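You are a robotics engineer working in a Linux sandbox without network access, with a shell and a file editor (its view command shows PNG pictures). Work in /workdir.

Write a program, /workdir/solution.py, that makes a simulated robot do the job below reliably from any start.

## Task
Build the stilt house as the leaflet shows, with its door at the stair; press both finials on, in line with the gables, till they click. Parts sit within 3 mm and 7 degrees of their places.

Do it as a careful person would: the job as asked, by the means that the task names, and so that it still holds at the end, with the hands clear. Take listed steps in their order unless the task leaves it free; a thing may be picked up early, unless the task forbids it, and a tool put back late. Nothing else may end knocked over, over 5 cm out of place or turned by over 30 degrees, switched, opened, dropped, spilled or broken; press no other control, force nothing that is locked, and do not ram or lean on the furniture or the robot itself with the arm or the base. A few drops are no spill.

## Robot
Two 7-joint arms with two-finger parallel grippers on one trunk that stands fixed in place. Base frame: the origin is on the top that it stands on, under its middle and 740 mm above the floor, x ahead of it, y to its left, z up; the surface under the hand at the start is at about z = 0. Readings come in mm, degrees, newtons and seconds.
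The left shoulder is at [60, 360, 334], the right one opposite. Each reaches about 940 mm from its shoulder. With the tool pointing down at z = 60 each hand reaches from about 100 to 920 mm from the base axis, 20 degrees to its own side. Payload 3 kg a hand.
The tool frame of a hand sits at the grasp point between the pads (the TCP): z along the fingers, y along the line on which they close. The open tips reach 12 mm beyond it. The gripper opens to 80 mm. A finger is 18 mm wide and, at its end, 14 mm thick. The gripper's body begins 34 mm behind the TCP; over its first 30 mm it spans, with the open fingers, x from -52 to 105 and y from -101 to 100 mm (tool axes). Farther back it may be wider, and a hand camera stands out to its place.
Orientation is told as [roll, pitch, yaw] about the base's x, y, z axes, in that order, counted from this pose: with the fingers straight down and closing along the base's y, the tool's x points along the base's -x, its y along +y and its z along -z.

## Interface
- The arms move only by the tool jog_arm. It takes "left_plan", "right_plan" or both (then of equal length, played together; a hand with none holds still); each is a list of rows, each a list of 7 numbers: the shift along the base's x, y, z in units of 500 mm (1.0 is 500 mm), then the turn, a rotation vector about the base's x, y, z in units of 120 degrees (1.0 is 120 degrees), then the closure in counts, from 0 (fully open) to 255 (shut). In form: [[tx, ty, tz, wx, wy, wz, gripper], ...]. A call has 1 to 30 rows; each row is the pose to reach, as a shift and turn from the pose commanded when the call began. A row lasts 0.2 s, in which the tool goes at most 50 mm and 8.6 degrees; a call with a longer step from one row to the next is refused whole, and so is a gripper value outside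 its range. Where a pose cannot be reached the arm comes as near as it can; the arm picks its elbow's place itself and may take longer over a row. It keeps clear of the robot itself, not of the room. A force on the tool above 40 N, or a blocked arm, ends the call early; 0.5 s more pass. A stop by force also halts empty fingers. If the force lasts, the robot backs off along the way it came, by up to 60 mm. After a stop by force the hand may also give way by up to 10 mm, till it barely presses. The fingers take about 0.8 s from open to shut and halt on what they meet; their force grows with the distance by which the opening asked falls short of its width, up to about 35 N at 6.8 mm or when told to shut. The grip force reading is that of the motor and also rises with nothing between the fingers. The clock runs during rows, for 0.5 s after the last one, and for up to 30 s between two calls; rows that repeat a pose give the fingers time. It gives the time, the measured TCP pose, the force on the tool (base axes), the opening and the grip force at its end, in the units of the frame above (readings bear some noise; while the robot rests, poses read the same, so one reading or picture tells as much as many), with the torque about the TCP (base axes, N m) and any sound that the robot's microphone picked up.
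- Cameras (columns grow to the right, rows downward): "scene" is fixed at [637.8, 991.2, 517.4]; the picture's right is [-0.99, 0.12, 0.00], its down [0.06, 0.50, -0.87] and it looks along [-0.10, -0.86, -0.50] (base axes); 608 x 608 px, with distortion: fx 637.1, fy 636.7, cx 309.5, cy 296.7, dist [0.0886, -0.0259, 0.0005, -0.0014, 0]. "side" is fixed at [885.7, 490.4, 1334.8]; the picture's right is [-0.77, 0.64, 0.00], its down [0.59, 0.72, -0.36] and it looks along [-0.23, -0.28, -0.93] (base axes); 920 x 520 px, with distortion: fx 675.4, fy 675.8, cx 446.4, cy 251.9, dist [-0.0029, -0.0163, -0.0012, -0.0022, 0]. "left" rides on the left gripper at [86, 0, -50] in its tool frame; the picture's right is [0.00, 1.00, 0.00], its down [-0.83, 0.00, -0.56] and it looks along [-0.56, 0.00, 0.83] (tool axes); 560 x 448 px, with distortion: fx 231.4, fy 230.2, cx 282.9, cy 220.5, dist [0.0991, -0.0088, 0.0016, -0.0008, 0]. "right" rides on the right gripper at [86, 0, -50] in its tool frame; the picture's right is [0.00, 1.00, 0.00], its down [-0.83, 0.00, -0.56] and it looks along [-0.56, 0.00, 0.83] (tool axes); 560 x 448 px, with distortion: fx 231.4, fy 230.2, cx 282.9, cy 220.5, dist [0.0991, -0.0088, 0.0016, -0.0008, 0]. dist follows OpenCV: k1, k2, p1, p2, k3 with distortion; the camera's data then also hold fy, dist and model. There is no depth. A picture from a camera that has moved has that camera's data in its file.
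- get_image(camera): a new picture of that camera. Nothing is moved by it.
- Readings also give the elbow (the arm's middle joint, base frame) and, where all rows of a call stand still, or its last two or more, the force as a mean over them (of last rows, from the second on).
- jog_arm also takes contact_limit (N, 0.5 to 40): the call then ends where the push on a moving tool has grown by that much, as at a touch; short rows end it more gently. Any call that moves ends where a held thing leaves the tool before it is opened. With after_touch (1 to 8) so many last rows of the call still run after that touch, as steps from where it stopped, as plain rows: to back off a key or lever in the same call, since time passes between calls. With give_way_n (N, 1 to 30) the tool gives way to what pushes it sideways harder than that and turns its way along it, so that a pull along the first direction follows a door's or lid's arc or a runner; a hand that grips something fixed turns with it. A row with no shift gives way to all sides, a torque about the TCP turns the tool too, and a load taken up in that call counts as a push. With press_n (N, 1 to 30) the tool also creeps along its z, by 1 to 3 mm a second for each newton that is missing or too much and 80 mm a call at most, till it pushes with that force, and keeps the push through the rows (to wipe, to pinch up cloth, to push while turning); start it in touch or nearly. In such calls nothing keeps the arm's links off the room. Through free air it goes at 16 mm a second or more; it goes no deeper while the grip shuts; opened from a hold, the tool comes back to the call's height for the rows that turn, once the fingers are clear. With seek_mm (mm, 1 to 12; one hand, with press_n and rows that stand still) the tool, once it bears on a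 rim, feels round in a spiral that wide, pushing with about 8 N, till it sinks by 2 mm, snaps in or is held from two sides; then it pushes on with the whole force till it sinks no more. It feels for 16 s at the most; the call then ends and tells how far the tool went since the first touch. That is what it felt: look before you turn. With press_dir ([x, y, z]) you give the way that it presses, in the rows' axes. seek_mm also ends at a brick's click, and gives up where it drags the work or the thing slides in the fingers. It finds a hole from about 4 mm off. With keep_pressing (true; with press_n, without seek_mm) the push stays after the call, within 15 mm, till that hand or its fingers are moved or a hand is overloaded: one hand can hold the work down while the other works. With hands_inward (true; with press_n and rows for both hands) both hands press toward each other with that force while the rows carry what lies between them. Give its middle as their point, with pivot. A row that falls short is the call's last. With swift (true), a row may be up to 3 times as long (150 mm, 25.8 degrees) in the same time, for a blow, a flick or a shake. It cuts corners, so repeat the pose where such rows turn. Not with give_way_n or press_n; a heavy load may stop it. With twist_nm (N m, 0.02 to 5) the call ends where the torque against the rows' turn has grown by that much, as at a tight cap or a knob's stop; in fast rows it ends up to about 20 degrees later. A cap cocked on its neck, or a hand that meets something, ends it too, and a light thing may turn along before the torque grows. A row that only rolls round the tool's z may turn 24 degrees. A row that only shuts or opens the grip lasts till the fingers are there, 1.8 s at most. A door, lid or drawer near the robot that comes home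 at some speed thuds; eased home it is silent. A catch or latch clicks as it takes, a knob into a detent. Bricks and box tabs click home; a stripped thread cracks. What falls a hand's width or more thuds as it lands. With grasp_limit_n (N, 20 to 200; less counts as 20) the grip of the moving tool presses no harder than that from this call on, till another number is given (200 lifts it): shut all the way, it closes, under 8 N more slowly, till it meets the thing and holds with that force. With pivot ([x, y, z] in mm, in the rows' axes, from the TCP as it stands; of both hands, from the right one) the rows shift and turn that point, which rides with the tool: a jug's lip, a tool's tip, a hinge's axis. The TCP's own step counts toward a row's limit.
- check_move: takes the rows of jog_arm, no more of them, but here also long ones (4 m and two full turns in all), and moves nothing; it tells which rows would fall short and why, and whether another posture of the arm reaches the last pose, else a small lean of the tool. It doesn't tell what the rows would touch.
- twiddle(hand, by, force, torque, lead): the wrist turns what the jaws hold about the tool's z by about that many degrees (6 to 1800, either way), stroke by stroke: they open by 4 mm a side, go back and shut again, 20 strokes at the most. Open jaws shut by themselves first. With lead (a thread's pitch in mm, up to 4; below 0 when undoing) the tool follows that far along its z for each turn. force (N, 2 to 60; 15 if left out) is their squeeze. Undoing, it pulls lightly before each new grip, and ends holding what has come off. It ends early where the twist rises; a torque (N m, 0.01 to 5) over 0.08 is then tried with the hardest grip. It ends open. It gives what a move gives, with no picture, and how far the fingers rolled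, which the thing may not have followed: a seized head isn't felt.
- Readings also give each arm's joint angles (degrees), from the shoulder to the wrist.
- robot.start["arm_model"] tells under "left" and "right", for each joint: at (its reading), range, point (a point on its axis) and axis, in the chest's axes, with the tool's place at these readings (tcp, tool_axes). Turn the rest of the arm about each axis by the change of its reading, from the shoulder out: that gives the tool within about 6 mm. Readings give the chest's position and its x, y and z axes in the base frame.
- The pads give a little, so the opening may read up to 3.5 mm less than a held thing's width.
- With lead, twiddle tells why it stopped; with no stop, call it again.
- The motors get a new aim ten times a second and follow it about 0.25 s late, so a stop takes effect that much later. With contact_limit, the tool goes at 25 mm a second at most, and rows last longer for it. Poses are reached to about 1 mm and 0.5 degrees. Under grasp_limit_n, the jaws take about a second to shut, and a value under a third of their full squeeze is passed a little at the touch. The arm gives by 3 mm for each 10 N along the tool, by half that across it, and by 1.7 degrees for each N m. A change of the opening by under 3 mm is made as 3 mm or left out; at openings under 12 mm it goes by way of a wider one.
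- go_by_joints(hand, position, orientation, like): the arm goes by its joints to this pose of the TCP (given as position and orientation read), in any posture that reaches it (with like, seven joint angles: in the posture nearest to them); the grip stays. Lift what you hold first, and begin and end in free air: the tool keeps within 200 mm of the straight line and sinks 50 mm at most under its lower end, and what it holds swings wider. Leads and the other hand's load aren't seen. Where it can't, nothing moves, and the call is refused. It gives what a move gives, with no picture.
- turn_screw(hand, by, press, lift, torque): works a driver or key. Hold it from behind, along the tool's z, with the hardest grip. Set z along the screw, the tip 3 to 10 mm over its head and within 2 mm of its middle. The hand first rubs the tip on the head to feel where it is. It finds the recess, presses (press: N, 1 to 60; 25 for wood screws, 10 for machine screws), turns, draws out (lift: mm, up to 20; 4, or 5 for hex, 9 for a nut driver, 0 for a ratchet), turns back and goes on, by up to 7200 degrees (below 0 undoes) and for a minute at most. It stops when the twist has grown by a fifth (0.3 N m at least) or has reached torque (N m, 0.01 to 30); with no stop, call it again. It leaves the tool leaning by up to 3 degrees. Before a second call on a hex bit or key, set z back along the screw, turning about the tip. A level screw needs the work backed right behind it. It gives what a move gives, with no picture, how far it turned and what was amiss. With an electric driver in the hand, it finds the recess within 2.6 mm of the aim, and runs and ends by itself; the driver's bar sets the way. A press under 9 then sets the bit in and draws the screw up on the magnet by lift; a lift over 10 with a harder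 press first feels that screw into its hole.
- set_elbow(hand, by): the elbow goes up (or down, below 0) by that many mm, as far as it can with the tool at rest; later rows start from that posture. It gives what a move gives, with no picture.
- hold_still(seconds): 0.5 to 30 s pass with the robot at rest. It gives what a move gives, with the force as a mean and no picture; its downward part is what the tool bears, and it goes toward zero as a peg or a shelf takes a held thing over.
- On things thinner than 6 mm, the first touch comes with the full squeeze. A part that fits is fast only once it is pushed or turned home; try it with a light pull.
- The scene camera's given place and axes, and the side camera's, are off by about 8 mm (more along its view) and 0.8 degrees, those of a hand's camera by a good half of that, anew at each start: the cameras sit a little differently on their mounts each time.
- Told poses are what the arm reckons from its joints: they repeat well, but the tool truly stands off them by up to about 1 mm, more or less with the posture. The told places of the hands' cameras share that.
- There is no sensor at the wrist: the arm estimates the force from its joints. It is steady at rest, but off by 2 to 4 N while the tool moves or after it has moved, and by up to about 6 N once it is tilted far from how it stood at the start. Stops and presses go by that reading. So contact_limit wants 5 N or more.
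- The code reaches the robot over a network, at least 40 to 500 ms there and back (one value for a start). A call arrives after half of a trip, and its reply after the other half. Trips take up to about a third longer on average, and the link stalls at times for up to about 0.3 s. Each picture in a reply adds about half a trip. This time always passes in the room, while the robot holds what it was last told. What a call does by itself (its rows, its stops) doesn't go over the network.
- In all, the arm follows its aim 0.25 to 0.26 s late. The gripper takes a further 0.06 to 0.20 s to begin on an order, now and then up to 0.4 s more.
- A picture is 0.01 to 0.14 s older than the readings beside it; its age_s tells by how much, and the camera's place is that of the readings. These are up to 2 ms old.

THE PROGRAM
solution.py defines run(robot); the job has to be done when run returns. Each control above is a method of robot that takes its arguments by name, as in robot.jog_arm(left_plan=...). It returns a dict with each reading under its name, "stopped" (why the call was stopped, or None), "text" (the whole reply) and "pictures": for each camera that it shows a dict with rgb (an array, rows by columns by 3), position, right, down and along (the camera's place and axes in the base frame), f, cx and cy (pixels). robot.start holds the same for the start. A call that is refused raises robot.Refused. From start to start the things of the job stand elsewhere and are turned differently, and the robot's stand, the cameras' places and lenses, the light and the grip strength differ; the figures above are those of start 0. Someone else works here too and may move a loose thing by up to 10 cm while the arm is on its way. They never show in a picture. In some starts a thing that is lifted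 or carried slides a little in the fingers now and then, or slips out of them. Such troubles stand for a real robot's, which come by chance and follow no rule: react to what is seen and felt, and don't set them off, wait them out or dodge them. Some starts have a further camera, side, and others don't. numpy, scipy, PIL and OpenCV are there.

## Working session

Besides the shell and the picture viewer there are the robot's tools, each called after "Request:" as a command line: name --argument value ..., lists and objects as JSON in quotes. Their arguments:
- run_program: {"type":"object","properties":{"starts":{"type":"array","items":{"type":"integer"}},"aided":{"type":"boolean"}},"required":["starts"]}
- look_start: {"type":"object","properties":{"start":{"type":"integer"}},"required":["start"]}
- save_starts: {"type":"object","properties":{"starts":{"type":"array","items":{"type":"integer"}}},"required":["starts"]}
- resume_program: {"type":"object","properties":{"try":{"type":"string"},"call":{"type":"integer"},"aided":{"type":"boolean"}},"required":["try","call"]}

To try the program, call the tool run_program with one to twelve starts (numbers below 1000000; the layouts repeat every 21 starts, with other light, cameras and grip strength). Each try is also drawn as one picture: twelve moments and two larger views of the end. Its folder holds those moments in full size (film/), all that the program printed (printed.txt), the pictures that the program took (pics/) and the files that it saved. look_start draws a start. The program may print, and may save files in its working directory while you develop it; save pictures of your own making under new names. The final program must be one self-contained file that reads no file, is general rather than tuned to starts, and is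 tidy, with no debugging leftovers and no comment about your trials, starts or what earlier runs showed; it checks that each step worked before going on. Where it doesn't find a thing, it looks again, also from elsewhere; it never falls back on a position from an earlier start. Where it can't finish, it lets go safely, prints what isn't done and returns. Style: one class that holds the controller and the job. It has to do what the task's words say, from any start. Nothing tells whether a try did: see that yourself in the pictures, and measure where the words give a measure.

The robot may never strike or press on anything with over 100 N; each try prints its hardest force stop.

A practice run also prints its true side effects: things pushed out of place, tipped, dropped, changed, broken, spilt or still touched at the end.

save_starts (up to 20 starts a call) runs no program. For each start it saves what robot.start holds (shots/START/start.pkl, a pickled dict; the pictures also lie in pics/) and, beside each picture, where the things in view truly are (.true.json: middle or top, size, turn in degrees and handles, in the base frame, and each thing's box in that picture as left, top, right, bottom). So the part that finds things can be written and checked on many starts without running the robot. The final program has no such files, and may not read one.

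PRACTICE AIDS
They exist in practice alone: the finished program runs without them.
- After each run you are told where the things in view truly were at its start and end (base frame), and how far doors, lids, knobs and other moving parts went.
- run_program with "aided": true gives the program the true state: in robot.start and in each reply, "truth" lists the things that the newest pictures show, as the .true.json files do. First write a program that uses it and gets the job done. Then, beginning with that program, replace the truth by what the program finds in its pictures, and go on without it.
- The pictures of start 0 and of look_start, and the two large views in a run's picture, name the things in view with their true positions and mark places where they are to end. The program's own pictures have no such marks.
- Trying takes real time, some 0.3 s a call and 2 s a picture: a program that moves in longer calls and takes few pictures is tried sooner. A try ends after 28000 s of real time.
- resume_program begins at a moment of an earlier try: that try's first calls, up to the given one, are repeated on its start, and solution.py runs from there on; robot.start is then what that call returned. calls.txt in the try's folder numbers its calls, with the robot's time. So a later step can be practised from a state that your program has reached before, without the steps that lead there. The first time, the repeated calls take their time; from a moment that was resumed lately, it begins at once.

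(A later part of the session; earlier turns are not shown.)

View /workdir/v/a.png

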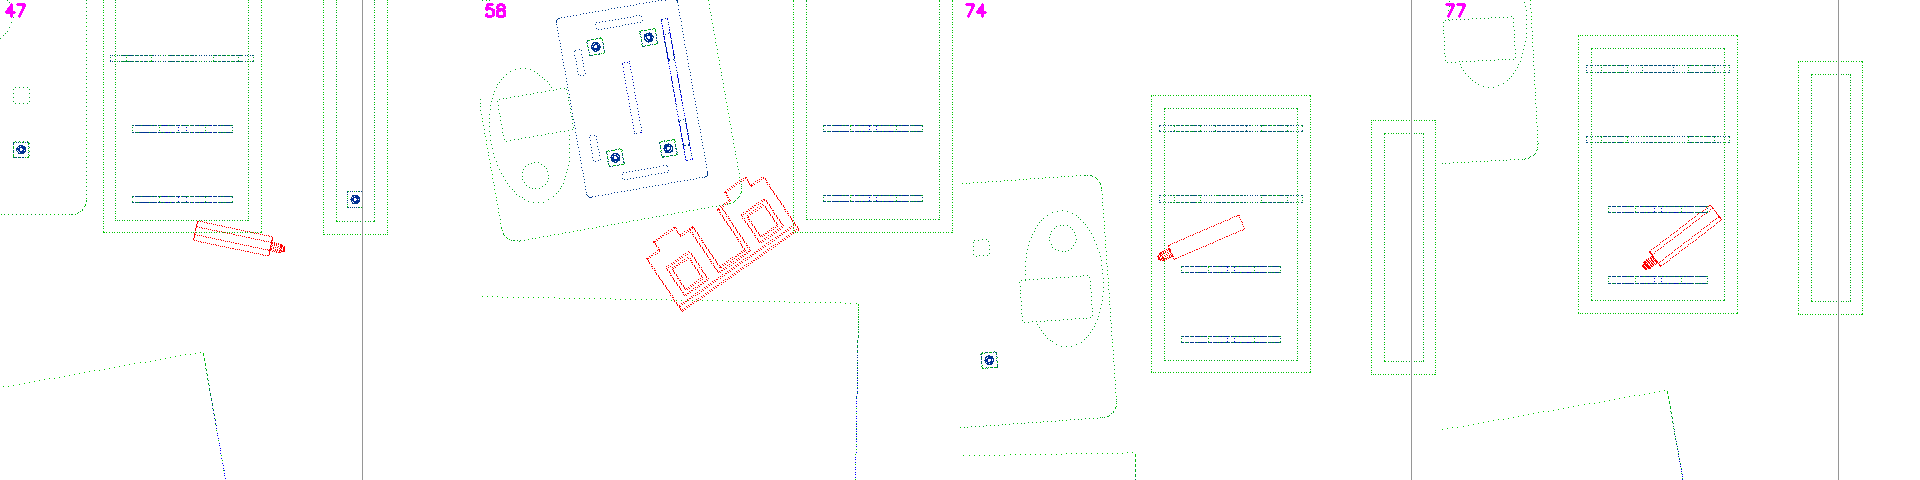

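```bash
cd /workdir/dev; python - <<'E'
from t8 import *
import top
b=load('74'); th=[t for t in b.things if t.astray][0]; mw=b.make_way; n=[0]; ims=[]
def f(t,g):
    n[0]+=1; print(n[0],t.kind,b.middle(t),'held' if b.holder(t) else '',t.pose[:3,2].round(1),t.astray); 
    if n[0] in(4,5): why(b,t); t.astray,a=True,t.astray; ims.append(top.top(b)); t.astray=a
    if n[0]>5: raise SystemError
    return mw(t,g)
b.make_way=f
import fake2; fake2.contextlib=NS(redirect_stdout=lambda x:contextlib.nullcontext())
recover(b,'74')
b=load('027_start105/cp_381'); th=[t for t in b.things if t.astray and not t.seat][0]; th.pose=b.moved(th.pose,(25,0,0)); print(len(b.hookings(th)),b.slides(th)[:6]); ims.append(top.top(b))
mosaic(ims,'/workdir/v/a.png',cols=3,labels=list('abc'))
E
```

```text
1 stilt [526. -86.  22.]  [-0.  1.  0.] True
2 stilt [526. -86.  22.]  [-0.  1.  0.] True
3 stilt [526. -86.  22.]  [-0.  1.  0.] True
4 stilt [570. 390.   6.]  [ 1. -0.  0.] False
stilt [570. 390.   6.] normal [-0.0, 0.0, 1.0] lowest 0.0 headroom True
   [((12, 'board'), 8), ((12, 'floor'), 4), ((12, 'gable'), 7), ((12, 'roof'), 29), ((12, 'table'), 24), ((12, 'table0'), 234), ((12, 'window wall'), 80), ((71, 'OK'), 17), ((71, 'board'), 2), ((71, 'gable'), 1), ((71, 'roof'), 7), ((71, 'table'), 16), ((71, 'table0'), 144), ((71, 'window wall'), 9)]
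5 stilt [570. 390.   6.]  [ 1. -0.  0.] False
stilt [570. 390.   6.] normal [-0.0, 0.0, 1.0] lowest 0.0 headroom True
   [((12, 'board'), 8), ((12, 'floor'), 4), ((12, 'gable'), 7), ((12, 'roof'), 29), ((12, 'table'), 24), ((12, 'table0'), 234), ((12, 'window wall'), 80), ((71, 'OK'), 17), ((71, 'board'), 2), ((71, 'gable'), 1), ((71, 'roof'), 7), ((71, 'table'), 16), ((71, 'table0'), 144), ((71, 'window wall'), 9)]
6 stilt [570. 390.   6.]  [ 1. -0.  0.] False
74 stilt [526. -86.  22.] FAIL Traceback (most recent call last):
  File "/workdir/dev/fake2.py", line 40, in recover
    while any(not t.seat for t in stray) and b.open_seats(): b.work_on(b.open_seats()[0])
                                                             ~~~~~~~~~^^^^^^^^^^^^^^^^^^^
  File "/tmp/sol_off.py", line 2353, in work_on
    self.fill(seat)
    ~~~~~~~~~^^^^^^
  File "/tmp/sol_off.py", line 2329, in fill
    thing, plan = self.choose(seat)
                  ~~~~~~~~~~~^^^^^^
  File "/tmp/sol_off.py", line 2322, in choose
    if rounds_left < 2 or not any(self.make_way(thing, goals) for thing in things):
                              ~~~^^^^^^^^^^^^^^^^^^^^^^^^^^^^^^^^^^^^^^^^^^^^^^^^^
  File "/tmp/sol_off.py", line 2322, in <genexpr>
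    if rounds_left < 2 or not any(self.make_way(thing, goals) for thing in things):
                                  ~~~~~~~~~~~~~^^^^^^^^^^^^^^
  File "<stdin>", line 7, in f
SystemError
 16s wind l 10/10 c33; NEIGH; gabl l 0/0 c18; NEIGH; stil l 0/0 c175 g6; wind l 0/0 c0; NEIGH; wind l 0/0 c0; NEIGH
2 [array([150.,  -0., -19.]), array([180.,  -0., -19.]), array([120.,  -0.,  -0.]), array([90., -0., -0.])]
```

```bash
cd /workdir/dev; python - <<'E'
from ed import *
method('p8','slides','''
    def free_slides(self, thing, below):
        """Shifts by which a part is free to slide: on and off what is below it, but not onto another ledge."""
        things = self.without(self.standing(thing), below)
        checks = [(self.raised(thing.pose, 4), things), (self.raised(self.laid_flat(thing), 4), self.ledges(things))]
        allowed = [self.overlap(thing, *check) for check in checks]
        margin = min(30, self.from_edge(self.middle(thing)[:2]) - 1)
        for heading in range(0, 360, 15):
            for length in range(5, 211, 5):
                shift = length * self.spun(heading)[:3, 0]
                overlaps = [self.overlap(thing, self.moved(pose, shift), others) for pose, others in checks]
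                if np.greater(overlaps, allowed).any() or self.from_edge((self.middle(thing) + shift)[:2]) < margin:
                    break
                if length % 30 == 0:
                    yield shift

    def slides(self, thing):
        """Shifts that bring a part to where it can be gripped, or else more into the open; the best first."""
        things, flat, found = self.standing(thing), self.laid_flat(thing), []
        below = [each for each in self.ledges(things) if self.overlap(thing, self.raised(thing.pose, -3), [each]) > 3]
        tall = np.vstack([self.carry(each.pose, each.shape.cloud.T[::5]) for each in things])
        tall = tall[tall[:, 2] > 40, :2]
        for shift in self.free_slides(thing, below):
            part = self.changed(thing, pose=self.moved(flat, shift))
            level = self.levels(self.carry(part.pose, part.shape.cloud.T[::4]), below).max()
            tipping = level - self.levels(self.middle(part)[None], below)[0]
            part.pose = self.raised(part.pose, level)
            with self.supposing([thing], part.pose):
                plan = self.plan_move(thing, [part.pose])
            room, new_room = cdist([self.middle(each)[:2] for each in (thing, part)], tall).min(axis=1)
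            if plan or new_room > room + 8:
                cost = plan.cost + 3 * level + 6 * tipping if plan else 1000 - 2 * new_room
                found.append((cost + 0.4 * norm(shift), self.middle(part) - self.middle(thing)))
        return [shift for _, shift in sorted(found, key=lambda each: each[0])]
''')
sub('p8','''    def levels(self, points, things):''','''    def ledges(self, things):
        return [each for each in things if each.kind in ("board", *self.RACKS)]

    def levels(self, points, things):''')
sub('p8','''        """A way to draw a fallen wall or gable by a window to where it can be gripped; or None.

        If the hand has no room to go all the way, it goes a part of it.
        """
        hookings, things, known = self.hookings(thing), self.standing(thing), {}
        shifts = self.slides(thing)[:15] if hookings else []
        for shift in shifts + [length * self.unit(shift) for length in (50, 25) for shift in shifts]:
''','''        """A way to draw a fallen wall or gable by a window to a better place; or None."""
        hookings, things, known = self.hookings(thing), self.standing(thing), {}
        for shift in self.slides(thing) if hookings else []:
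''')
sub('p92','''                if plan := self.plan_aside(other, other.pose):
''','''                start = other.pose
                if plan := self.plan_aside(other, start, lambda: norm((other.pose - start)[:, 3]) > 70):
''')
method('p92','candidates','''
    def candidates(self, seat):
        """The parts for a seat: one that is held, at first one that lies on the board, or else all."""
        things = [thing for thing in self.of_kind(seat.kind) if not thing.seat]
        things.sort(key=lambda thing: (thing.astray, -thing.pose[0, 3]))
        on_board = [thing for thing in things if thing.astray and seat.mishaps < 4
                    and abs(self.carry(inv(self.board.pose), self.middle(thing))[:2]).max() < 110]
        return [thing for thing in things if self.holder(thing)] or on_board or things
''')
E
export OMP_NUM_THREADS=1 OPENBLAS_NUM_THREADS=1; echo 027_start105/cp_381 7 47 58 74 $(seq 120 190) | tr ' ' '\n' | timeout 570 xargs -P2 -n4 python fake2.py > /tmp/f.txt 2>&1;  grep -c " ok " /tmp/f.txt; grep -v " ok " /tmp/f.txt | cut -c1-200; grep "^027\|^7 \|^74 " /tmp/f.txt
```

```text
74
47 stilt [ 416. -155.    8.] FAIL the stilt cannot be gripped 4s stil r 10/10 c10
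58 door w [416.  10.  18.] FAIL the door wall cannot be gripped 9s 
027_start105/cp_381 gable [490.  -6.  21.] ok 10s DRAG [-58.  16.  -1.]; gabl r 0/0 c18; DRAG [  0. 180.  -0.]; gabl l 0/0 c143 g3
74 stilt [526. -86.  22.] ok 14s wind l 10/10 c33; NEIGH; gabl l 0/0 c18; NEIGH; stil l 0/0 c175 g6; wind l 0/0 c28; NEIGH; stil l 20/70 c103 g7
7 gable [385.  31.  26.] ok 28s DRAG [ 42. -42. -24.]; DRAG [-21. -21. -18.]; DRAG [ 30. -52.  12.]; gabl r 0/0 c97
```

```bash
cd /workdir; ls; wc -l src/*; cat dev/build.sh; cat dev/ff.sh
```

```text
dev
pics
runs
shots
solution.py
src
start0
v
    65 src/p0_head.py
    74 src/p1_geometry.py
   245 src/p2_shapes.py
   124 src/p3_arm.py
    70 src/p4_motion.py
   235 src/p5_views.py
   225 src/p6_search.py
   217 src/p7_room.py
   423 src/p8_plan.py
   213 src/p90_stock.py
   316 src/p91_handle.py
   202 src/p92_job.py
  2409 total
#!/bin/bash
# build.sh final | dev ["extra python" | file]
cd /workdir
cat $(ls src/p*.py | LC_ALL=C sort) > solution.py
if [ "$1" != final ]; then cat dev/harness.py >> solution.py; if [ -f "$2" ]; then cat "$2" >> solution.py; else echo -e "$2" >> solution.py; fi; fi
python -c "import solution"
#!/bin/bash
cd /workdir/dev; export OMP_NUM_THREADS=1 OPENBLAS_NUM_THREADS=1
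echo ${@:-$(seq 0 20)} | tr ' ' '\n' | timeout 560 xargs -P2 -n1 python fake.py 2>&1 | sort -n
```

```bash
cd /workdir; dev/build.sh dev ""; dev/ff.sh
```

```text
0 33s 508s r21 p5 door r 0/0 c31 g8 v142/429; jar l 20/20 c32 g7 v164/65; stai l 50/50 c129 g4 v200/70; fini l 40/50 c93 v169/77; fini l 0/0 c2; fini l 20/20 c32 v240/44 ASIDE; fini l 20/70 c97 v212/82; fini l 0/0 c3
1 32s 555s r30 p7 door r 0/0 c23 g8 v142/427; gabl l 0/0 c18 v115/215; jar l 20/20 c32 g7 v164/94; stai l 40/40 c140 g5 v186/97; fini l 40/50 c92 v172/80; fini l 0/0 c0; fini l 40/50 c93 v169/81; fini l 0/0 c1
2 24s 458s r19 p2 door r 0/0 c31 g8 v142/426; jar l 20/20 c37 g7 v151/33; stai l 30/30 c81 g4 v270/58; fini l 40/50 c92 v171/85; fini l 0/0 c2; fini l 40/50 c91 v171/83; fini l 0/0 c5
3 30s 503s r22 p6 wind l 0/0 c31 g6 v141/357; door l 0/0 c21 g8 v141/386; gabl l 0/0 c11 v115/255; gabl l 0/0 c11 v115/210; jar l 20/20 c34 g7 v164/82; stai l 40/40 c132 g4 v169/113; fini l 20/70 c99 v211/36; fini l 0/0 c0; fini l 40/50 c90 v172/82; fini l 0/0 c0
4 33s 518s r28 p3 wind l 10/10 c33 v120/395; door l 0/0 c27 g8 v141/441; gabl l 0/0 c20 v115/182; gabl l 0/0 c20 v115/206; jar l 40/40 c86 g5 v151/30; stai l 40/40 c108 g4 v168/92; fini l 20/70 c110 g6 v209/92; fini l 0/0 c2; fini l 40/50 c93 v169/80; fini l 0/0 c3
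5 30s 490s r23 p3 door r 0/0 c21 g8 v141/443; jar l 20/20 c34 g7 v164/79; stai l 30/30 c83 g4 v269/118; fini l 40/50 c94 v169/80; fini l 0/0 c1; fini l 40/50 c92 v172/79; fini l 0/0 c0
6 28s 474s r24 p3 door r 0/0 c29 g8 v142/442; jar l 20/20 c78 g2 v164/42; stai l 30/30 c81 g4 v269/59; fini l 40/50 c93 v169/77; fini l 0/0 c2; fini l 30/60 c103 g6 v177/82; fini l 0/0 c5
7 37s 555s r27 p8 wind l 10/10 c35 v120/414; door r 0/0 c25 g8 v145/431; gabl l 0/0 c19 v115/210; jar l 20/20 c35 g7 v164/60; stai l 30/30 c80 g4 v269/119; fini l 20/70 c97 v211/75; fini l 0/0 c1; fini l 20/70 c95 v211/87; fini l 0/0 c1
8 36s 541s r27 p5 door r 0/0 c28 g8 v141/438; gabl l 0/0 c19 v115/221; jar l 20/20 c33 g7 v164/61; stai l 30/30 c79 g4 v269/59; fini l 40/50 c90 v169/79; fini l 0/0 c1; fini l 40/40 c129 v200/33 ASIDE; fini l 40/50 c94 g8 v169/58; fini l 0/0 c2
9 32s 507s r22 p7 door r 0/0 c25 g8 v141/389; gabl l 0/0 c18 v115/202; jar l 20/20 c36 g7 v164/81; stai l 30/30 c82 g4 v269/124; fini l 40/50 c93 g8 v169/78; fini l 0/0 c1; fini l 40/50 c91 v172/77; fini l 0/0 c0
10 45s 618s r31 p7 wind l 10/10 c33 v120/409; door r 0/0 c26 g8 v104/385; jar l 20/20 c52 g5 v164/65; stai l 0/0 c1 v355/0 ASIDE; stai l 40/40 c107 g4 v169/95; fini l 10/10 c14 v249/52 ASIDE; fini l 20/70 c110 g6 v210/83; fini l 0/0 c3; fini l 50/50 c415 g2 v170/73 ASIDE; fini l 40/50 c92 v172/81; fini l 0/0 c4
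11 35s 527s r23 p3 wind l 10/10 c33 v120/380; door r 0/0 c26 g8 v145/388; jar l 20/20 c33 g7 v164/72; stai l 10/10 c21 g8 v341/52 ASIDE; stai l 40/40 c107 g4 v169/101; fini l 20/70 c112 g5 v209/34; fini l 0/0 c5; fini l 40/50 c93 v169/77; fini l 0/0 c2
12 39s 556s r29 p6 door r 0/0 c28 g8 v140/392; gabl l 0/0 c18 v115/215; jar l 20/20 c31 g7 v164/103; stai l 40/40 c108 g4 v169/87; fini l 40/50 c91 v172/76; fini l 0/0 c0; fini l 10/10 c14 v249/48 ASIDE; fini l 20/70 c96 v212/0; fini l 0/0 c0
13 41s 531s r24 p5 door r 0/0 c26 g8 v142/430; gabl l 0/0 c18 v115/213; jar l 20/20 c34 g7 v164/71; stai l 40/40 c104 g4 v168/115; fini l 40/50 c93 v169/80; fini l 0/0 c1; fini l 40/40 c155 g4 v200/47 ASIDE; fini l 40/50 c91 v172/78; fini l 0/0 c0
14 29s 500s r23 p4 wind l 10/10 c33 v121/352; door l 0/0 c26 g8 v141/433; jar l 20/20 c52 g5 v164/54; stai l 40/40 c118 g4 v186/79; fini l 20/70 c100 g7 v210/62; fini l 0/0 c3; fini l 40/50 c92 v169/85; fini l 0/0 c2
15 34s 513s r26 p6 wind l 10/10 c35 g8 v120/385; door r 0/0 c24 g8 v141/386; jar l 30/30 c68 g6 v142/70; stai l 40/40 c104 g4 v169/88; fini l 40/50 c91 g8 v169/83; fini l 0/0 c5; fini l 40/50 c92 v169/78; fini l 0/0 c2
16 29s 538s r26 p2 door l 0/0 c27 g8 v141/424; jar l 30/30 c64 g5 v145/61; stai l 50/50 c101 v175/0 ASIDE; stai l 30/30 c83 g4 v268/41; fini l 40/50 c92 v169/77; fini l 0/0 c2; fini l 20/20 c38 g8 v111/46 ASIDE; fini l 40/50 c91 g8 v169/80; fini l 0/0 c5
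17 33s 530s r29 p3 door r 0/0 c29 g8 v104/436; jar l 20/20 c32 g7 v164/36; stai l 10/10 c23 g7 v341/101 ASIDE; stai l 40/40 c116 g5 v242/68; fini l 40/50 c92 v169/78; fini l 0/0 c3; fini l 10/80 c129 g5 v174/94; fini l 0/0 c2
18 40s 549s r23 p5 wind l 10/10 c35 g8 v121/378; door r 0/0 c24 g8 v145/388; jar l 20/20 c35 g7 v164/73; stai l 0/0 c1 v355/0 ASIDE; stai l 40/40 c107 g4 v169/100; fini l 20/70 c115 g5 v182/80; fini l 0/0 c5; fini l 30/30 c51 v228/93 ASIDE; fini l 20/70 c94 v213/89; fini l 0/0 c3
19 36s 543s r21 p8 wind l 10/10 c26 v120/402; door l 0/0 c19 g8 v141/446; gabl l 0/0 c12 v115/211; gabl l 0/0 c17 v109/254; jar l 20/20 c35 g7 v164/62; stai l 40/40 c107 g4 v168/94; fini l 40/50 c91 g8 v169/81; fini l 0/0 c5; fini l 45/45 c265 v160/91 ASIDE; fini l 40/50 c92 v169/99; fini l 0/0 c2
20 27s 533s r26 p7 door r 0/0 c25 g8 v141/425; gabl l 0/0 c19 v115/205; jar l 20/20 c35 g7 v163/78; stai l 40/40 c106 g4 v168/114; fini l 40/50 c92 v169/76; fini l 0/0 c1; fini l 40/50 c91 v172/74; fini l 0/0 c0
```

```bash
cd /workdir; cat src/p0_head.py src/p1_geometry.py src/p2_shapes.py
```

```text
"""Builds the stilt house with two arms and their hand cameras.

Every part is known by its shape. Its place is found by laying that shape over the pictures;
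grips and ways are then chosen so that hands and arms stay clear of all that stands about.
Lengths are in mm, angles in degrees, and a pose is a 4 x 4 matrix in the base frame.
"""
import contextlib
import functools
import heapq
import itertools
from types import SimpleNamespace as Record

import cv2
import numpy as np
from numpy.linalg import inv, norm
from scipy.ndimage import maximum_filter, uniform_filter
from scipy.spatial import ConvexHull
from scipy.spatial.distance import cdist
from scipy.spatial.transform import Rotation


class StiltHouseBuilder:
    """The controller of both arms, and the job that it does."""

    HANDS = ("left", "right")
    TOOL_DOWN = np.diag([-1.0, 1.0, -1.0, 1.0])
    CAMERA_PLACE = np.array([86.0, 0.0, -50.0])
    # The ranges of hue and of saturation, and the most brightness, where the table counts as white.
    TINTS = {"any": (0, 0, 1, 0, 0), "grey": (-60, 300, 0, 0.16, 2), "pale": (28, 65, 0.12, 0.33, 2),
             "green": (80, 135, 0.2, 1, 2), "teal": (140, 195, 0.2, 1, 2), "red": (-12, 12, 0.4, 1, 2),
             "clay": (8, 31, 0.28, 0.9, 2), "brown": (10, 62, 0.27, 0.8, 0.66),
             "tan": (30, 39.5, 0.3, 0.55, 2), "yellow": (38, 52, 0.36, 1, 2)}
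    COLOURS = list(TINTS)
    DEPTH_GRID = 4
    RACKS = {"wall rack": ("window wall", "door wall", "gable", "gable"), "stilt rack": ("stilt",) * 4}
    FIXTURES = (*RACKS, "leaflet")
    # Whence each hand looks over its side: the point aimed at, distance, heading and dip.
    OUTLOOKS = {"right": [((500, -170, 0), 400, 10, 72), ((520, -170, 0), 400, 90, 65),
                          ((490, -130, 0), 420, 160, 58)],
                "left": [((580, 430, 0), 400, 0, 75), ((600, 450, 0), 400, -70, 80),
                         ((520, 200, 0), 420, -90, 70), ((320, 430, 0), 420, -170, 62),
                         ((330, 130, 50), 420, -160, 60)]}
    CUBE_EDGES = np.array([np.roll((share, a, b), k) for a in (0, 1) for b in (0, 1)
                           for k in range(3) for share in np.linspace(0, 1, 30)])
    # How far aside of its aim, along the pads, a part is set in at each try.
    NUDGES = (0, 0, 1.5, -1.5)
    LEAST_MERIT = 0.35
    PASSING_SLACK = 12
    SHALLOW = (9.6, 10.4, 11.2, 12)
    FAIR_COST = 150
    TRAVEL_GAP = 14.0
    FULL_OPENING = 80.0
    ROW_SHIFT, ROW_TURN = 45.0, 8.0

    def __init__(self, robot):
        self.robot = robot
        self.random = np.random.default_rng(0)
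        self.shapes = self.make_shapes()
        self.arms = {hand: self.make_arm(hand) for hand in self.HANDS}
        self.feet = self.foot_balls()
        self.things, self.missing, self.seats = [], [], []
        self.board = self.table = None
        self.clicked = False
        self.note_readings(robot.start)

    # ------------------------------------------------------------------ geometry

    @staticmethod
    def pose(place=(0, 0, 0), turn=(0, 0, 0)):
        """The pose with this place and this rotation vector; both may be stacks."""
        place, turn = np.broadcast_arrays(np.asarray(place, float), np.asarray(turn, float))
        result = np.zeros(place.shape[:-1] + (4, 4))
        result[..., :3, :3] = Rotation.from_rotvec(np.radians(turn)).as_matrix()
        result[..., :3, 3] = place
        result[..., 3, 3] = 1
        return result

    @staticmethod
    def carry(pose, points):
        """Points of a pose's own frame in the outer frame."""
        return points @ pose[:3, :3].T + pose[:3, 3]

    @staticmethod
    def difference(start, end):
        """The shift and the rotation vector that lead from one pose to another."""
        turn = cv2.Rodrigues(end[:3, :3] @ start[:3, :3].T)[0].ravel()
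        return end[:3, 3] - start[:3, 3], np.degrees(turn)

    @staticmethod
    def unit(vectors):
        return vectors / (norm(vectors, axis=-1, keepdims=True) + 1e-9)

    @staticmethod
    def lean(pose, axis=(0, 0, 1)):
        """The angle between a pose's z and an axis."""
        return np.degrees(np.arccos(np.clip(pose[..., :3, 2] @ axis, -1, 1)))

    def moved(self, pose, shift=(0, 0, 0), turn=(0, 0, 0)):
        """A pose turned about its own origin and shifted, both in the outer axes."""
        result = self.pose(turn=turn) @ pose
        result[..., :3, 3] = pose[..., :3, 3] + shift
        return result

    def raised(self, pose, height):
        return self.moved(pose, (0, 0, height))

    def spun(self, yaw):
        return self.pose(turn=(0, 0, yaw))

    @staticmethod
    def rectangle(x, y, width, height):
        return np.array([[-1, -1], [1, -1], [1, 1], [-1, 1]]) * (width / 2, height / 2) + (x, y)

    @staticmethod
    def oval(x, y, radii, corners=16):
        angles = np.arange(corners) * 2 * np.pi / corners
        return np.column_stack([np.cos(angles), np.sin(angles)]) * radii + (x, y)

    def rounded(self, width, height, radius):
        middles = self.rectangle(0, 0, width - 2 * radius, height - 2 * radius)
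        points = np.vstack([self.oval(x, y, radius) for x, y in middles])
        return points[ConvexHull(points).vertices]

    @staticmethod
    def on_plane(outline, level, axis=2):
        return np.insert(np.asarray(outline, float), axis, level, axis=1)

    def prism(self, outline, low, high, axis=2):
        return np.vstack([self.on_plane(outline, level, axis) for level in (low, high)])

    def turned(self, profile, x=0, y=0):
        """The corners of a round solid, from pairs of radius and height."""
        return np.vstack([self.on_plane(self.oval(x, y, radius), z) for radius, z in profile])

    @staticmethod
    def depth_in(planes, points):
        """How deep points lie in a convex solid; negative outside."""
        return -(planes[:, :3] @ points.T + planes[:, 3:]).max(axis=0)

    # ------------------------------------------------------------------ the parts' shapes

    def make_shape(self, solids, paint, lines=(), step=1.5, symmetry=1, hooks=(), **facts):
        """Samples the edges and the skin of a union of convex solids.

        paint names the colour at a point with a normal; lines are outlines on the faces,
        each with its face's normal; facts are kept with the shape.
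        """
        hulls = [ConvexHull(corners) for corners in solids]
        planes = [np.unique(hull.equations.round(4), axis=0) for hull in hulls]
        edges, skin = [], []
        for index, hull in enumerate(hulls):
            others = planes[:index] + planes[index + 1:]
            edges.append(self.outer_edges(hull, others, step))
            skin.append(self.outer_skin(hull, others, 2 * step))
        for outline, normal in lines:
            ends = np.roll(outline, -1, axis=0) if len(outline) > 2 else outline[1:]
            edges += [self.edge_samples(a, b, normal, normal, step) for a, b in zip(outline, ends)]
        edges, skin = (self.random.permutation(np.vstack(rows)) for rows in (edges, skin))
        colours = np.array([self.COLOURS.index(paint(row[:3], row[3:])) for row in skin])
        painted = np.nonzero(colours)[0]
        ranks = [np.count_nonzero(colours[:k] == colours[k]) for k in painted]
        spots = painted[np.argsort(ranks, kind="stable")]
        corners = np.vstack(solids)
        low, high = corners.min(axis=0), corners.max(axis=0)
        return Record(planes=planes, edges=edges, skin=skin[spots], colours=colours[spots],
                      corners=corners,
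                      cloud=np.float32(np.vstack([corners, edges[:, :3], skin[:, :3]]).T.copy()),
                      step=step,
                      middle=(low + high) / 2, half=(high - low) / 2,
                      radius=norm(high - low) / 2, grasps=None, hooks=hooks,
                      twins=[self.spun(360 * k / symmetry) for k in range(symmetry)], **facts)

    def edge_samples(self, start, end, normal, other_normal, step):
        """Rows of point, direction and the normals of the two faces that meet there."""
        count = max(1, round(norm(end - start) / step))
        points = start + np.outer((np.arange(count) + 0.5) / count, end - start)
        rest = np.concatenate([self.unit(end - start), normal, other_normal])
        return np.hstack([points, np.tile(rest, (count, 1))])

    def covered(self, solids, points):
        return np.any([self.depth_in(planes, points) > 0 for planes in solids]
                      + [np.zeros(len(points), bool)], axis=0)

    def outer_edges(self, hull, others, step):
        """A solid's edges, without those that are buried or where a face goes on flat."""
        normals, rows = hull.equations[:, :3], []
        for face, neighbours in enumerate(hull.neighbors):
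            for corner, other in enumerate(neighbours):
                if other > face and normals[face] @ normals[other] < 0.9999:
                    start, end = hull.points[np.delete(hull.simplices[face], corner)]
                    rows.append(self.edge_samples(start, end, normals[face], normals[other], step))
        rows = np.vstack(rows)
        points, first, second = rows[:, :3], rows[:, 6:9], rows[:, 9:]
        keep = ~(self.covered(others, points + 0.2 * first)
                 & self.covered(others, points + 0.2 * second))
        for face, other in ((first, second), (second, first)):
            beyond = points + 0.5 * self.unit(other - face * (face * other).sum(1)[:, None])
            keep &= (self.covered(others, beyond + 0.1 * face)
                     | ~self.covered(others, beyond - 0.1 * face))
        return rows[keep]

    def some_faces(self, hull, count):
        """Faces of a solid, drawn by lot in keeping with their sizes."""
        triangles = hull.points[hull.simplices]
        areas = norm(np.cross(*(triangles[:, k] - triangles[:, 0] for k in (1, 2))), axis=1)
        return self.random.choice(len(areas), count, p=areas / areas.sum())

    def outer_skin(self, hull, others, step):
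        """Rows of point and normal, strewn over the free faces of a solid."""
        faces = self.some_faces(hull, int(hull.area / step ** 2))
        shares = self.random.dirichlet((1, 1, 1), len(faces))
        points = np.einsum("nk,nkd->nd", shares, hull.points[hull.simplices[faces]])
        normals = hull.equations[faces, :3]
        return np.hstack([points, normals])[~self.covered(others, points + 0.2 * normals)]

    def make_shapes(self):
        return {"board": self.board_shape(), "stilt": self.stilt_shape(),
                "floor": self.floor_shape(), "window wall": self.wall_shape(door=False),
                "door wall": self.wall_shape(door=True), "gable": self.gable_shape(),
                "jar": self.jar_shape(), "stair": self.stair_shape(), "roof": self.roof_shape(),
                "finial": self.finial_shape(), "leaflet": self.leaflet_shape(),
                "stilt rack": self.rack_shape(178, 30, 18), "wall rack": self.rack_shape(197, 104, 16)}

    def rack_shape(self, length, width, height):
        solids = [self.prism(self.rectangle(0, 0, length, width), 4, height),
                  self.prism(self.rectangle(0, 0, length + 20, width + 20), 0, 4)]
        return self.make_shape(solids, lambda *_: "pale", step=2)

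    def on_top(self, outlines, height, up=1.0):
        return [(self.on_plane(outline, height), np.array([0, 0, up])) for outline in outlines]

    def on_both_faces(self, outlines):
        return [(self.on_plane(outline, 2.5 * side, 1), np.array([0, side, 0.0]))
                for outline in outlines for side in (-1, 1)]

    def board_shape(self):
        holes = [self.rectangle(x, y, 12.4, 12.4) for x in (-44, 44) for y in (2, 44)]
        yard = self.oval(15.3, -60.9, (53.3, 30.5), 48)
        marks = [self.rectangle(0, -53.5, 33, 55), self.oval(47, -62, 10.4, 24)]
        marks += [np.array(pair) for pair in zip(yard, np.roll(yard, -1, axis=0))
                  if abs(pair[0][0] + pair[1][0]) > 36 or pair[0][1] < -60]

        def paint(point, normal):
            if normal[2] < 0.5:
                return "any"
            in_yard = norm((point[:2] - (15.3, -60.9)) / (53.3, 30.5)) < 1
            return "pale" if in_yard else "green"

        return self.make_shape([self.prism(self.rounded(190, 190, 11.6), 0, 18)], paint,
                               self.on_top(holes + marks, 18), step=3, colour="green")

    def stilt_shape(self):
        solids = [self.prism(self.rectangle(0, 0, 11.8, 11.8), 0, 60),
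                  self.turned([(3.4, 60), (3.4, 68), (1.7, 71)])]
        return self.make_shape(solids, lambda point, _: "brown" if point[2] < 60.1 else "any",
                               colour="brown", symmetry=4, pinches=[
                                   ((0, 0, z), axis, 12, (0, 7, 11, 15)) for z in (50, 40, 25, 10)
                                   for axis in np.eye(3)[:2]]
                               + [((x, y, 35.5), (0, 0, 1), 71, (7, 10))
                                  for x, y in [(0, 0), *self.oval(0, 0, 6, 4)]])

    def floor_shape(self):
        signs = list(itertools.product((-1, 1), repeat=2))
        holes = [self.oval(44 * x, 21 * y, 3.7, 12) for x, y in signs]
        holes += [self.rectangle(34 * x, 35.5 * y, 20.4, 5.4) for x, y in signs]
        holes += [self.rectangle(x, 0, 5.4, 36.4) for x in (-59.5, 59.5)]
        solids = [self.prism(self.rounded(142, 96, 3), 0, 8),
                  self.prism(self.rectangle(0, 0, 55.8, 5.8), 8, 36)]
        return self.make_shape(
            solids, lambda point, normal: "tan" if abs(normal[2]) > 0.5 and point[2] < 9 else "any",
            self.on_top(holes, 8) + self.on_top(holes, 0, -1), step=2.5, colour="tan", symmetry=2,
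            pinches=[((x, 0, 24), (0, 1, 0), 6, (0, 5)) for x in (0, -15, 15)])

    def windows(self, places):
        return [self.rectangle(x, 28, *size) for x in places for size in ((22.5, 26.6), (16, 20))]

    def wall_shape(self, door):
        places = (-36, 36) if door else (-36, 0, 36)
        outlines = self.windows(places) + [[(-56, 45.6), (56, 45.6)]]
        boards = [self.rectangle(0, 25, 111.8, 50)]
        if door:
            outlines += [[(x, 0), (x, 42)] for x in (-15.2, 15.2)] + [[(-15, 42), (15, 42)]]
            boards = [self.rectangle(x, 25, 43.9, 50) for x in (-33.95, 33.95)]
            boards.append(self.rectangle(0, 44.5, 24, 11))
        boards += [self.rectangle(x, -4, 20, 8) for x in (-34, 34)]

        def paint(point, normal):
            x, _, z = point
            framed = min(abs(x - place) for place in places) < 12 and abs(z - 28) < 14
            framed |= door and abs(x) < 16
            return "any" if framed or abs(normal[1]) < 0.5 or not 0 < z < 45 else "teal"

        by_faces = [(x, 42) for x in (0, -18, 18, -45, 45)] + [(x, 4) for x in (-45, 45)]
        by_edges = [(-34, 21, 58), (34, 21, 58), (-56, 25, 50), (56, 25, 50),
                    (0, 44.5, 11) if door else (0, 25, 50)]
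        return self.make_shape([self.prism(board, -2.5, 2.5, 1) for board in boards], paint,
                               self.on_both_faces(outlines), step=2, colour="teal", symmetry=2, hooks=places,
                               pinches=[((x, 0, z), (0, 1, 0), 5, (0,)) for x, z in by_faces]
                               + [((x, 0, z), (0, 0, 1), width, self.SHALLOW) for x, z, width in by_edges])

    def gable_shape(self):
        outline = [(-38.9, 0), (38.9, 0), (38.9, 50), (3, 93), (-3, 93), (-38.9, 50)]
        boards = [outline, self.rectangle(0, -4, 36, 8)]
        outlines = self.windows([0]) + [[(-39, 46.8), (39, 46.8)], [(-36, 52), (36, 52)]]

        def paint(point, normal):
            x, _, z = point
            framed = abs(x) < 12 and abs(z - 28) < 14
            return "any" if framed or abs(normal[1]) < 0.5 or not 0 < z < 46 else "yellow"

        return self.make_shape([self.prism(board, -2.5, 2.5, 1) for board in boards], paint,
                               self.on_both_faces(outlines), step=2, colour="yellow", symmetry=2, hooks=[0],
                               pinches=[((x, 0, z), (0, 1, 0), 5, (0,))
                                        for x, z in ((0, 70), (0, 78), (0, 87), (-28, 45), (28, 45), (0, 4))]
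                               + [((0, 0, -11.5), (1, 0, 0), 36, self.SHALLOW)])

    def jar_shape(self):
        profiles = ([(9.6, 0), (9.6, 5)], [(9.6, 5), (14.5, 16), (14.5, 23.5), (9.1, 30)],
                    [(9.1, 30), (10.6, 33)])
        return self.make_shape([self.turned(profile) for profile in profiles],
                               lambda _, normal: "clay" if abs(normal[2]) < 0.9 else "any",
                               self.on_top([self.oval(0, 0, 8)], 33), colour="clay", symmetry=24,
                               pinches=[((0, 0, 20), (x, y, 0), 29, (0, 5))
                                        for x, y in self.oval(0, 0, 1, 24)[:12]]
                               + [((0, 0, 16.5), (0, 0, 1), 33, (3,))])

    def stair_shape(self):
        heights = 15 + 10.5 * np.arange(5)
        solids = [self.prism(self.rectangle(0, 10.8 * (k - 2), 32, 10.8), 0, height)
                  for k, height in enumerate(heights)]
        return self.make_shape(solids, lambda _, normal: "grey" if normal[1] > -0.5 else "any",
                               colour="grey", pinches=[((0, y, z), (1, 0, 0), 32, (0, 6))
                                                       for y, z in ((8, 36), (0, 28), (16, 46))]
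                               + [((0, 0, 10), (0, 1, 0), 54, (10, 16)), ((0, 21.6, 28.5), (0, 0, 1), 57, (0, 10))])

    def roof_shape(self):
        solids = [self.prism([(-8, 60.8), (8, 60.8), (8, 82), (-8, 82)], -71, 71, 0)]
        for side in (-1, 1):
            slope = [(59.1 * side, 0), (53.9 * side, 0), (0, 64.1), (0, 70.3)]
            solids += [self.prism(slope, -71, 71, 0),
                       self.turned([(3, 82), (3, 88), (1.8, 90)], 57 * side)]

        def paint(point, normal):
            return "red" if point[2] < 82.1 and normal[2] > -0.1 else "any"

        return self.make_shape(solids, paint, step=2.5, colour="red", symmetry=2,
                               pinches=[((x, 0, 76), (0, 1, 0), 16, (0, 4)) for x in (0, -20, 20)]
                               + [((x, 48 * side, 10), (0, 0.766 * side, 0.643), 4, (0,))
                                  for x in (0, -60, 60) for side in (-1, 1)])

    def finial_shape(self):
        solids = [self.prism(self.rectangle(0, 0, 16, 16), 0, 12)]
        for side in (-1, 1):
            along = np.array([side * np.sin(np.radians(35.5)), np.cos(np.radians(35.5))])
            across = np.array([along[1], -along[0]])
            arm = [(0, 17.6) + along * a + across * b for a in (-8.5, 18.85) for b in (-2.25, 2.25)]
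            solids.append(self.prism(arm, -2, 2, 0))
        slanting = [(np.array([0, 1.5, 16.4]), np.array([0, 0.581, 0.814]), 37.8),
                    (np.array([0, 0, 6.0]), np.array([0, 0.927, 0.375]), 19.3)]
        socket = (self.on_plane(self.oval(0, 0, 3.15, 12), 0), np.array([0, 0, -1.0]))
        return self.make_shape(solids, lambda *_: "yellow", [socket], step=1, colour="yellow",
                               symmetry=2, pinches=[((0, 0, z), axis, 16, (3, 6, 9, 12))
                                                    for z in (9, 11) for axis in np.eye(3)[:2]]
                               + [((0, 0, 17.1), (0, 0, 1), 34.3, (6, 9, 12))]
                               + [(point * (1, side, 1), axis * (1, side, 1), width, (7, 10), self.FAIR_COST)
                                  for point, axis, width in slanting for side in (-1, 1)])

    def leaflet_shape(self):
        solids = [self.prism([(-96, 0), (96, 0), (-55, 264), (-60, 264)], -210, 210, 1)]
        face = self.pose((96, 0, 0), (0, -29.8, 0)) @ self.pose(turn=(69.3, 69.3, 69.3))
        prints = [("red", 127, 56, 24), ("red", -25, 64, 12), ("red", 153, 149, 10),
                  ("green", -150, 228, 16), ("green", -50, 208, 14), ("green", -152, 116, 14),
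                  ("green", 50, 206, 12), ("green", 152, 204, 10)]

        def paint(point, normal):
            place = self.carry(inv(face), point)[:2]
            gap, colour = min((norm(place - (x, y)) - size, tint) for tint, x, y, size in prints)
            facing = normal @ face[:3, 2] > 0.9
            return colour if facing and gap < 0 else "grey" if facing and gap > 40 else "any"

        outlines = [self.rectangle(127, 47.5, 68, 69), self.rectangle(127.5, 56.5, 53, 43)]
        lines = [(self.carry(face, self.on_plane(outline, 0)), face[:3, 2]) for outline in outlines]
        return self.make_shape(solids, paint, lines, step=4, colour="red")
```

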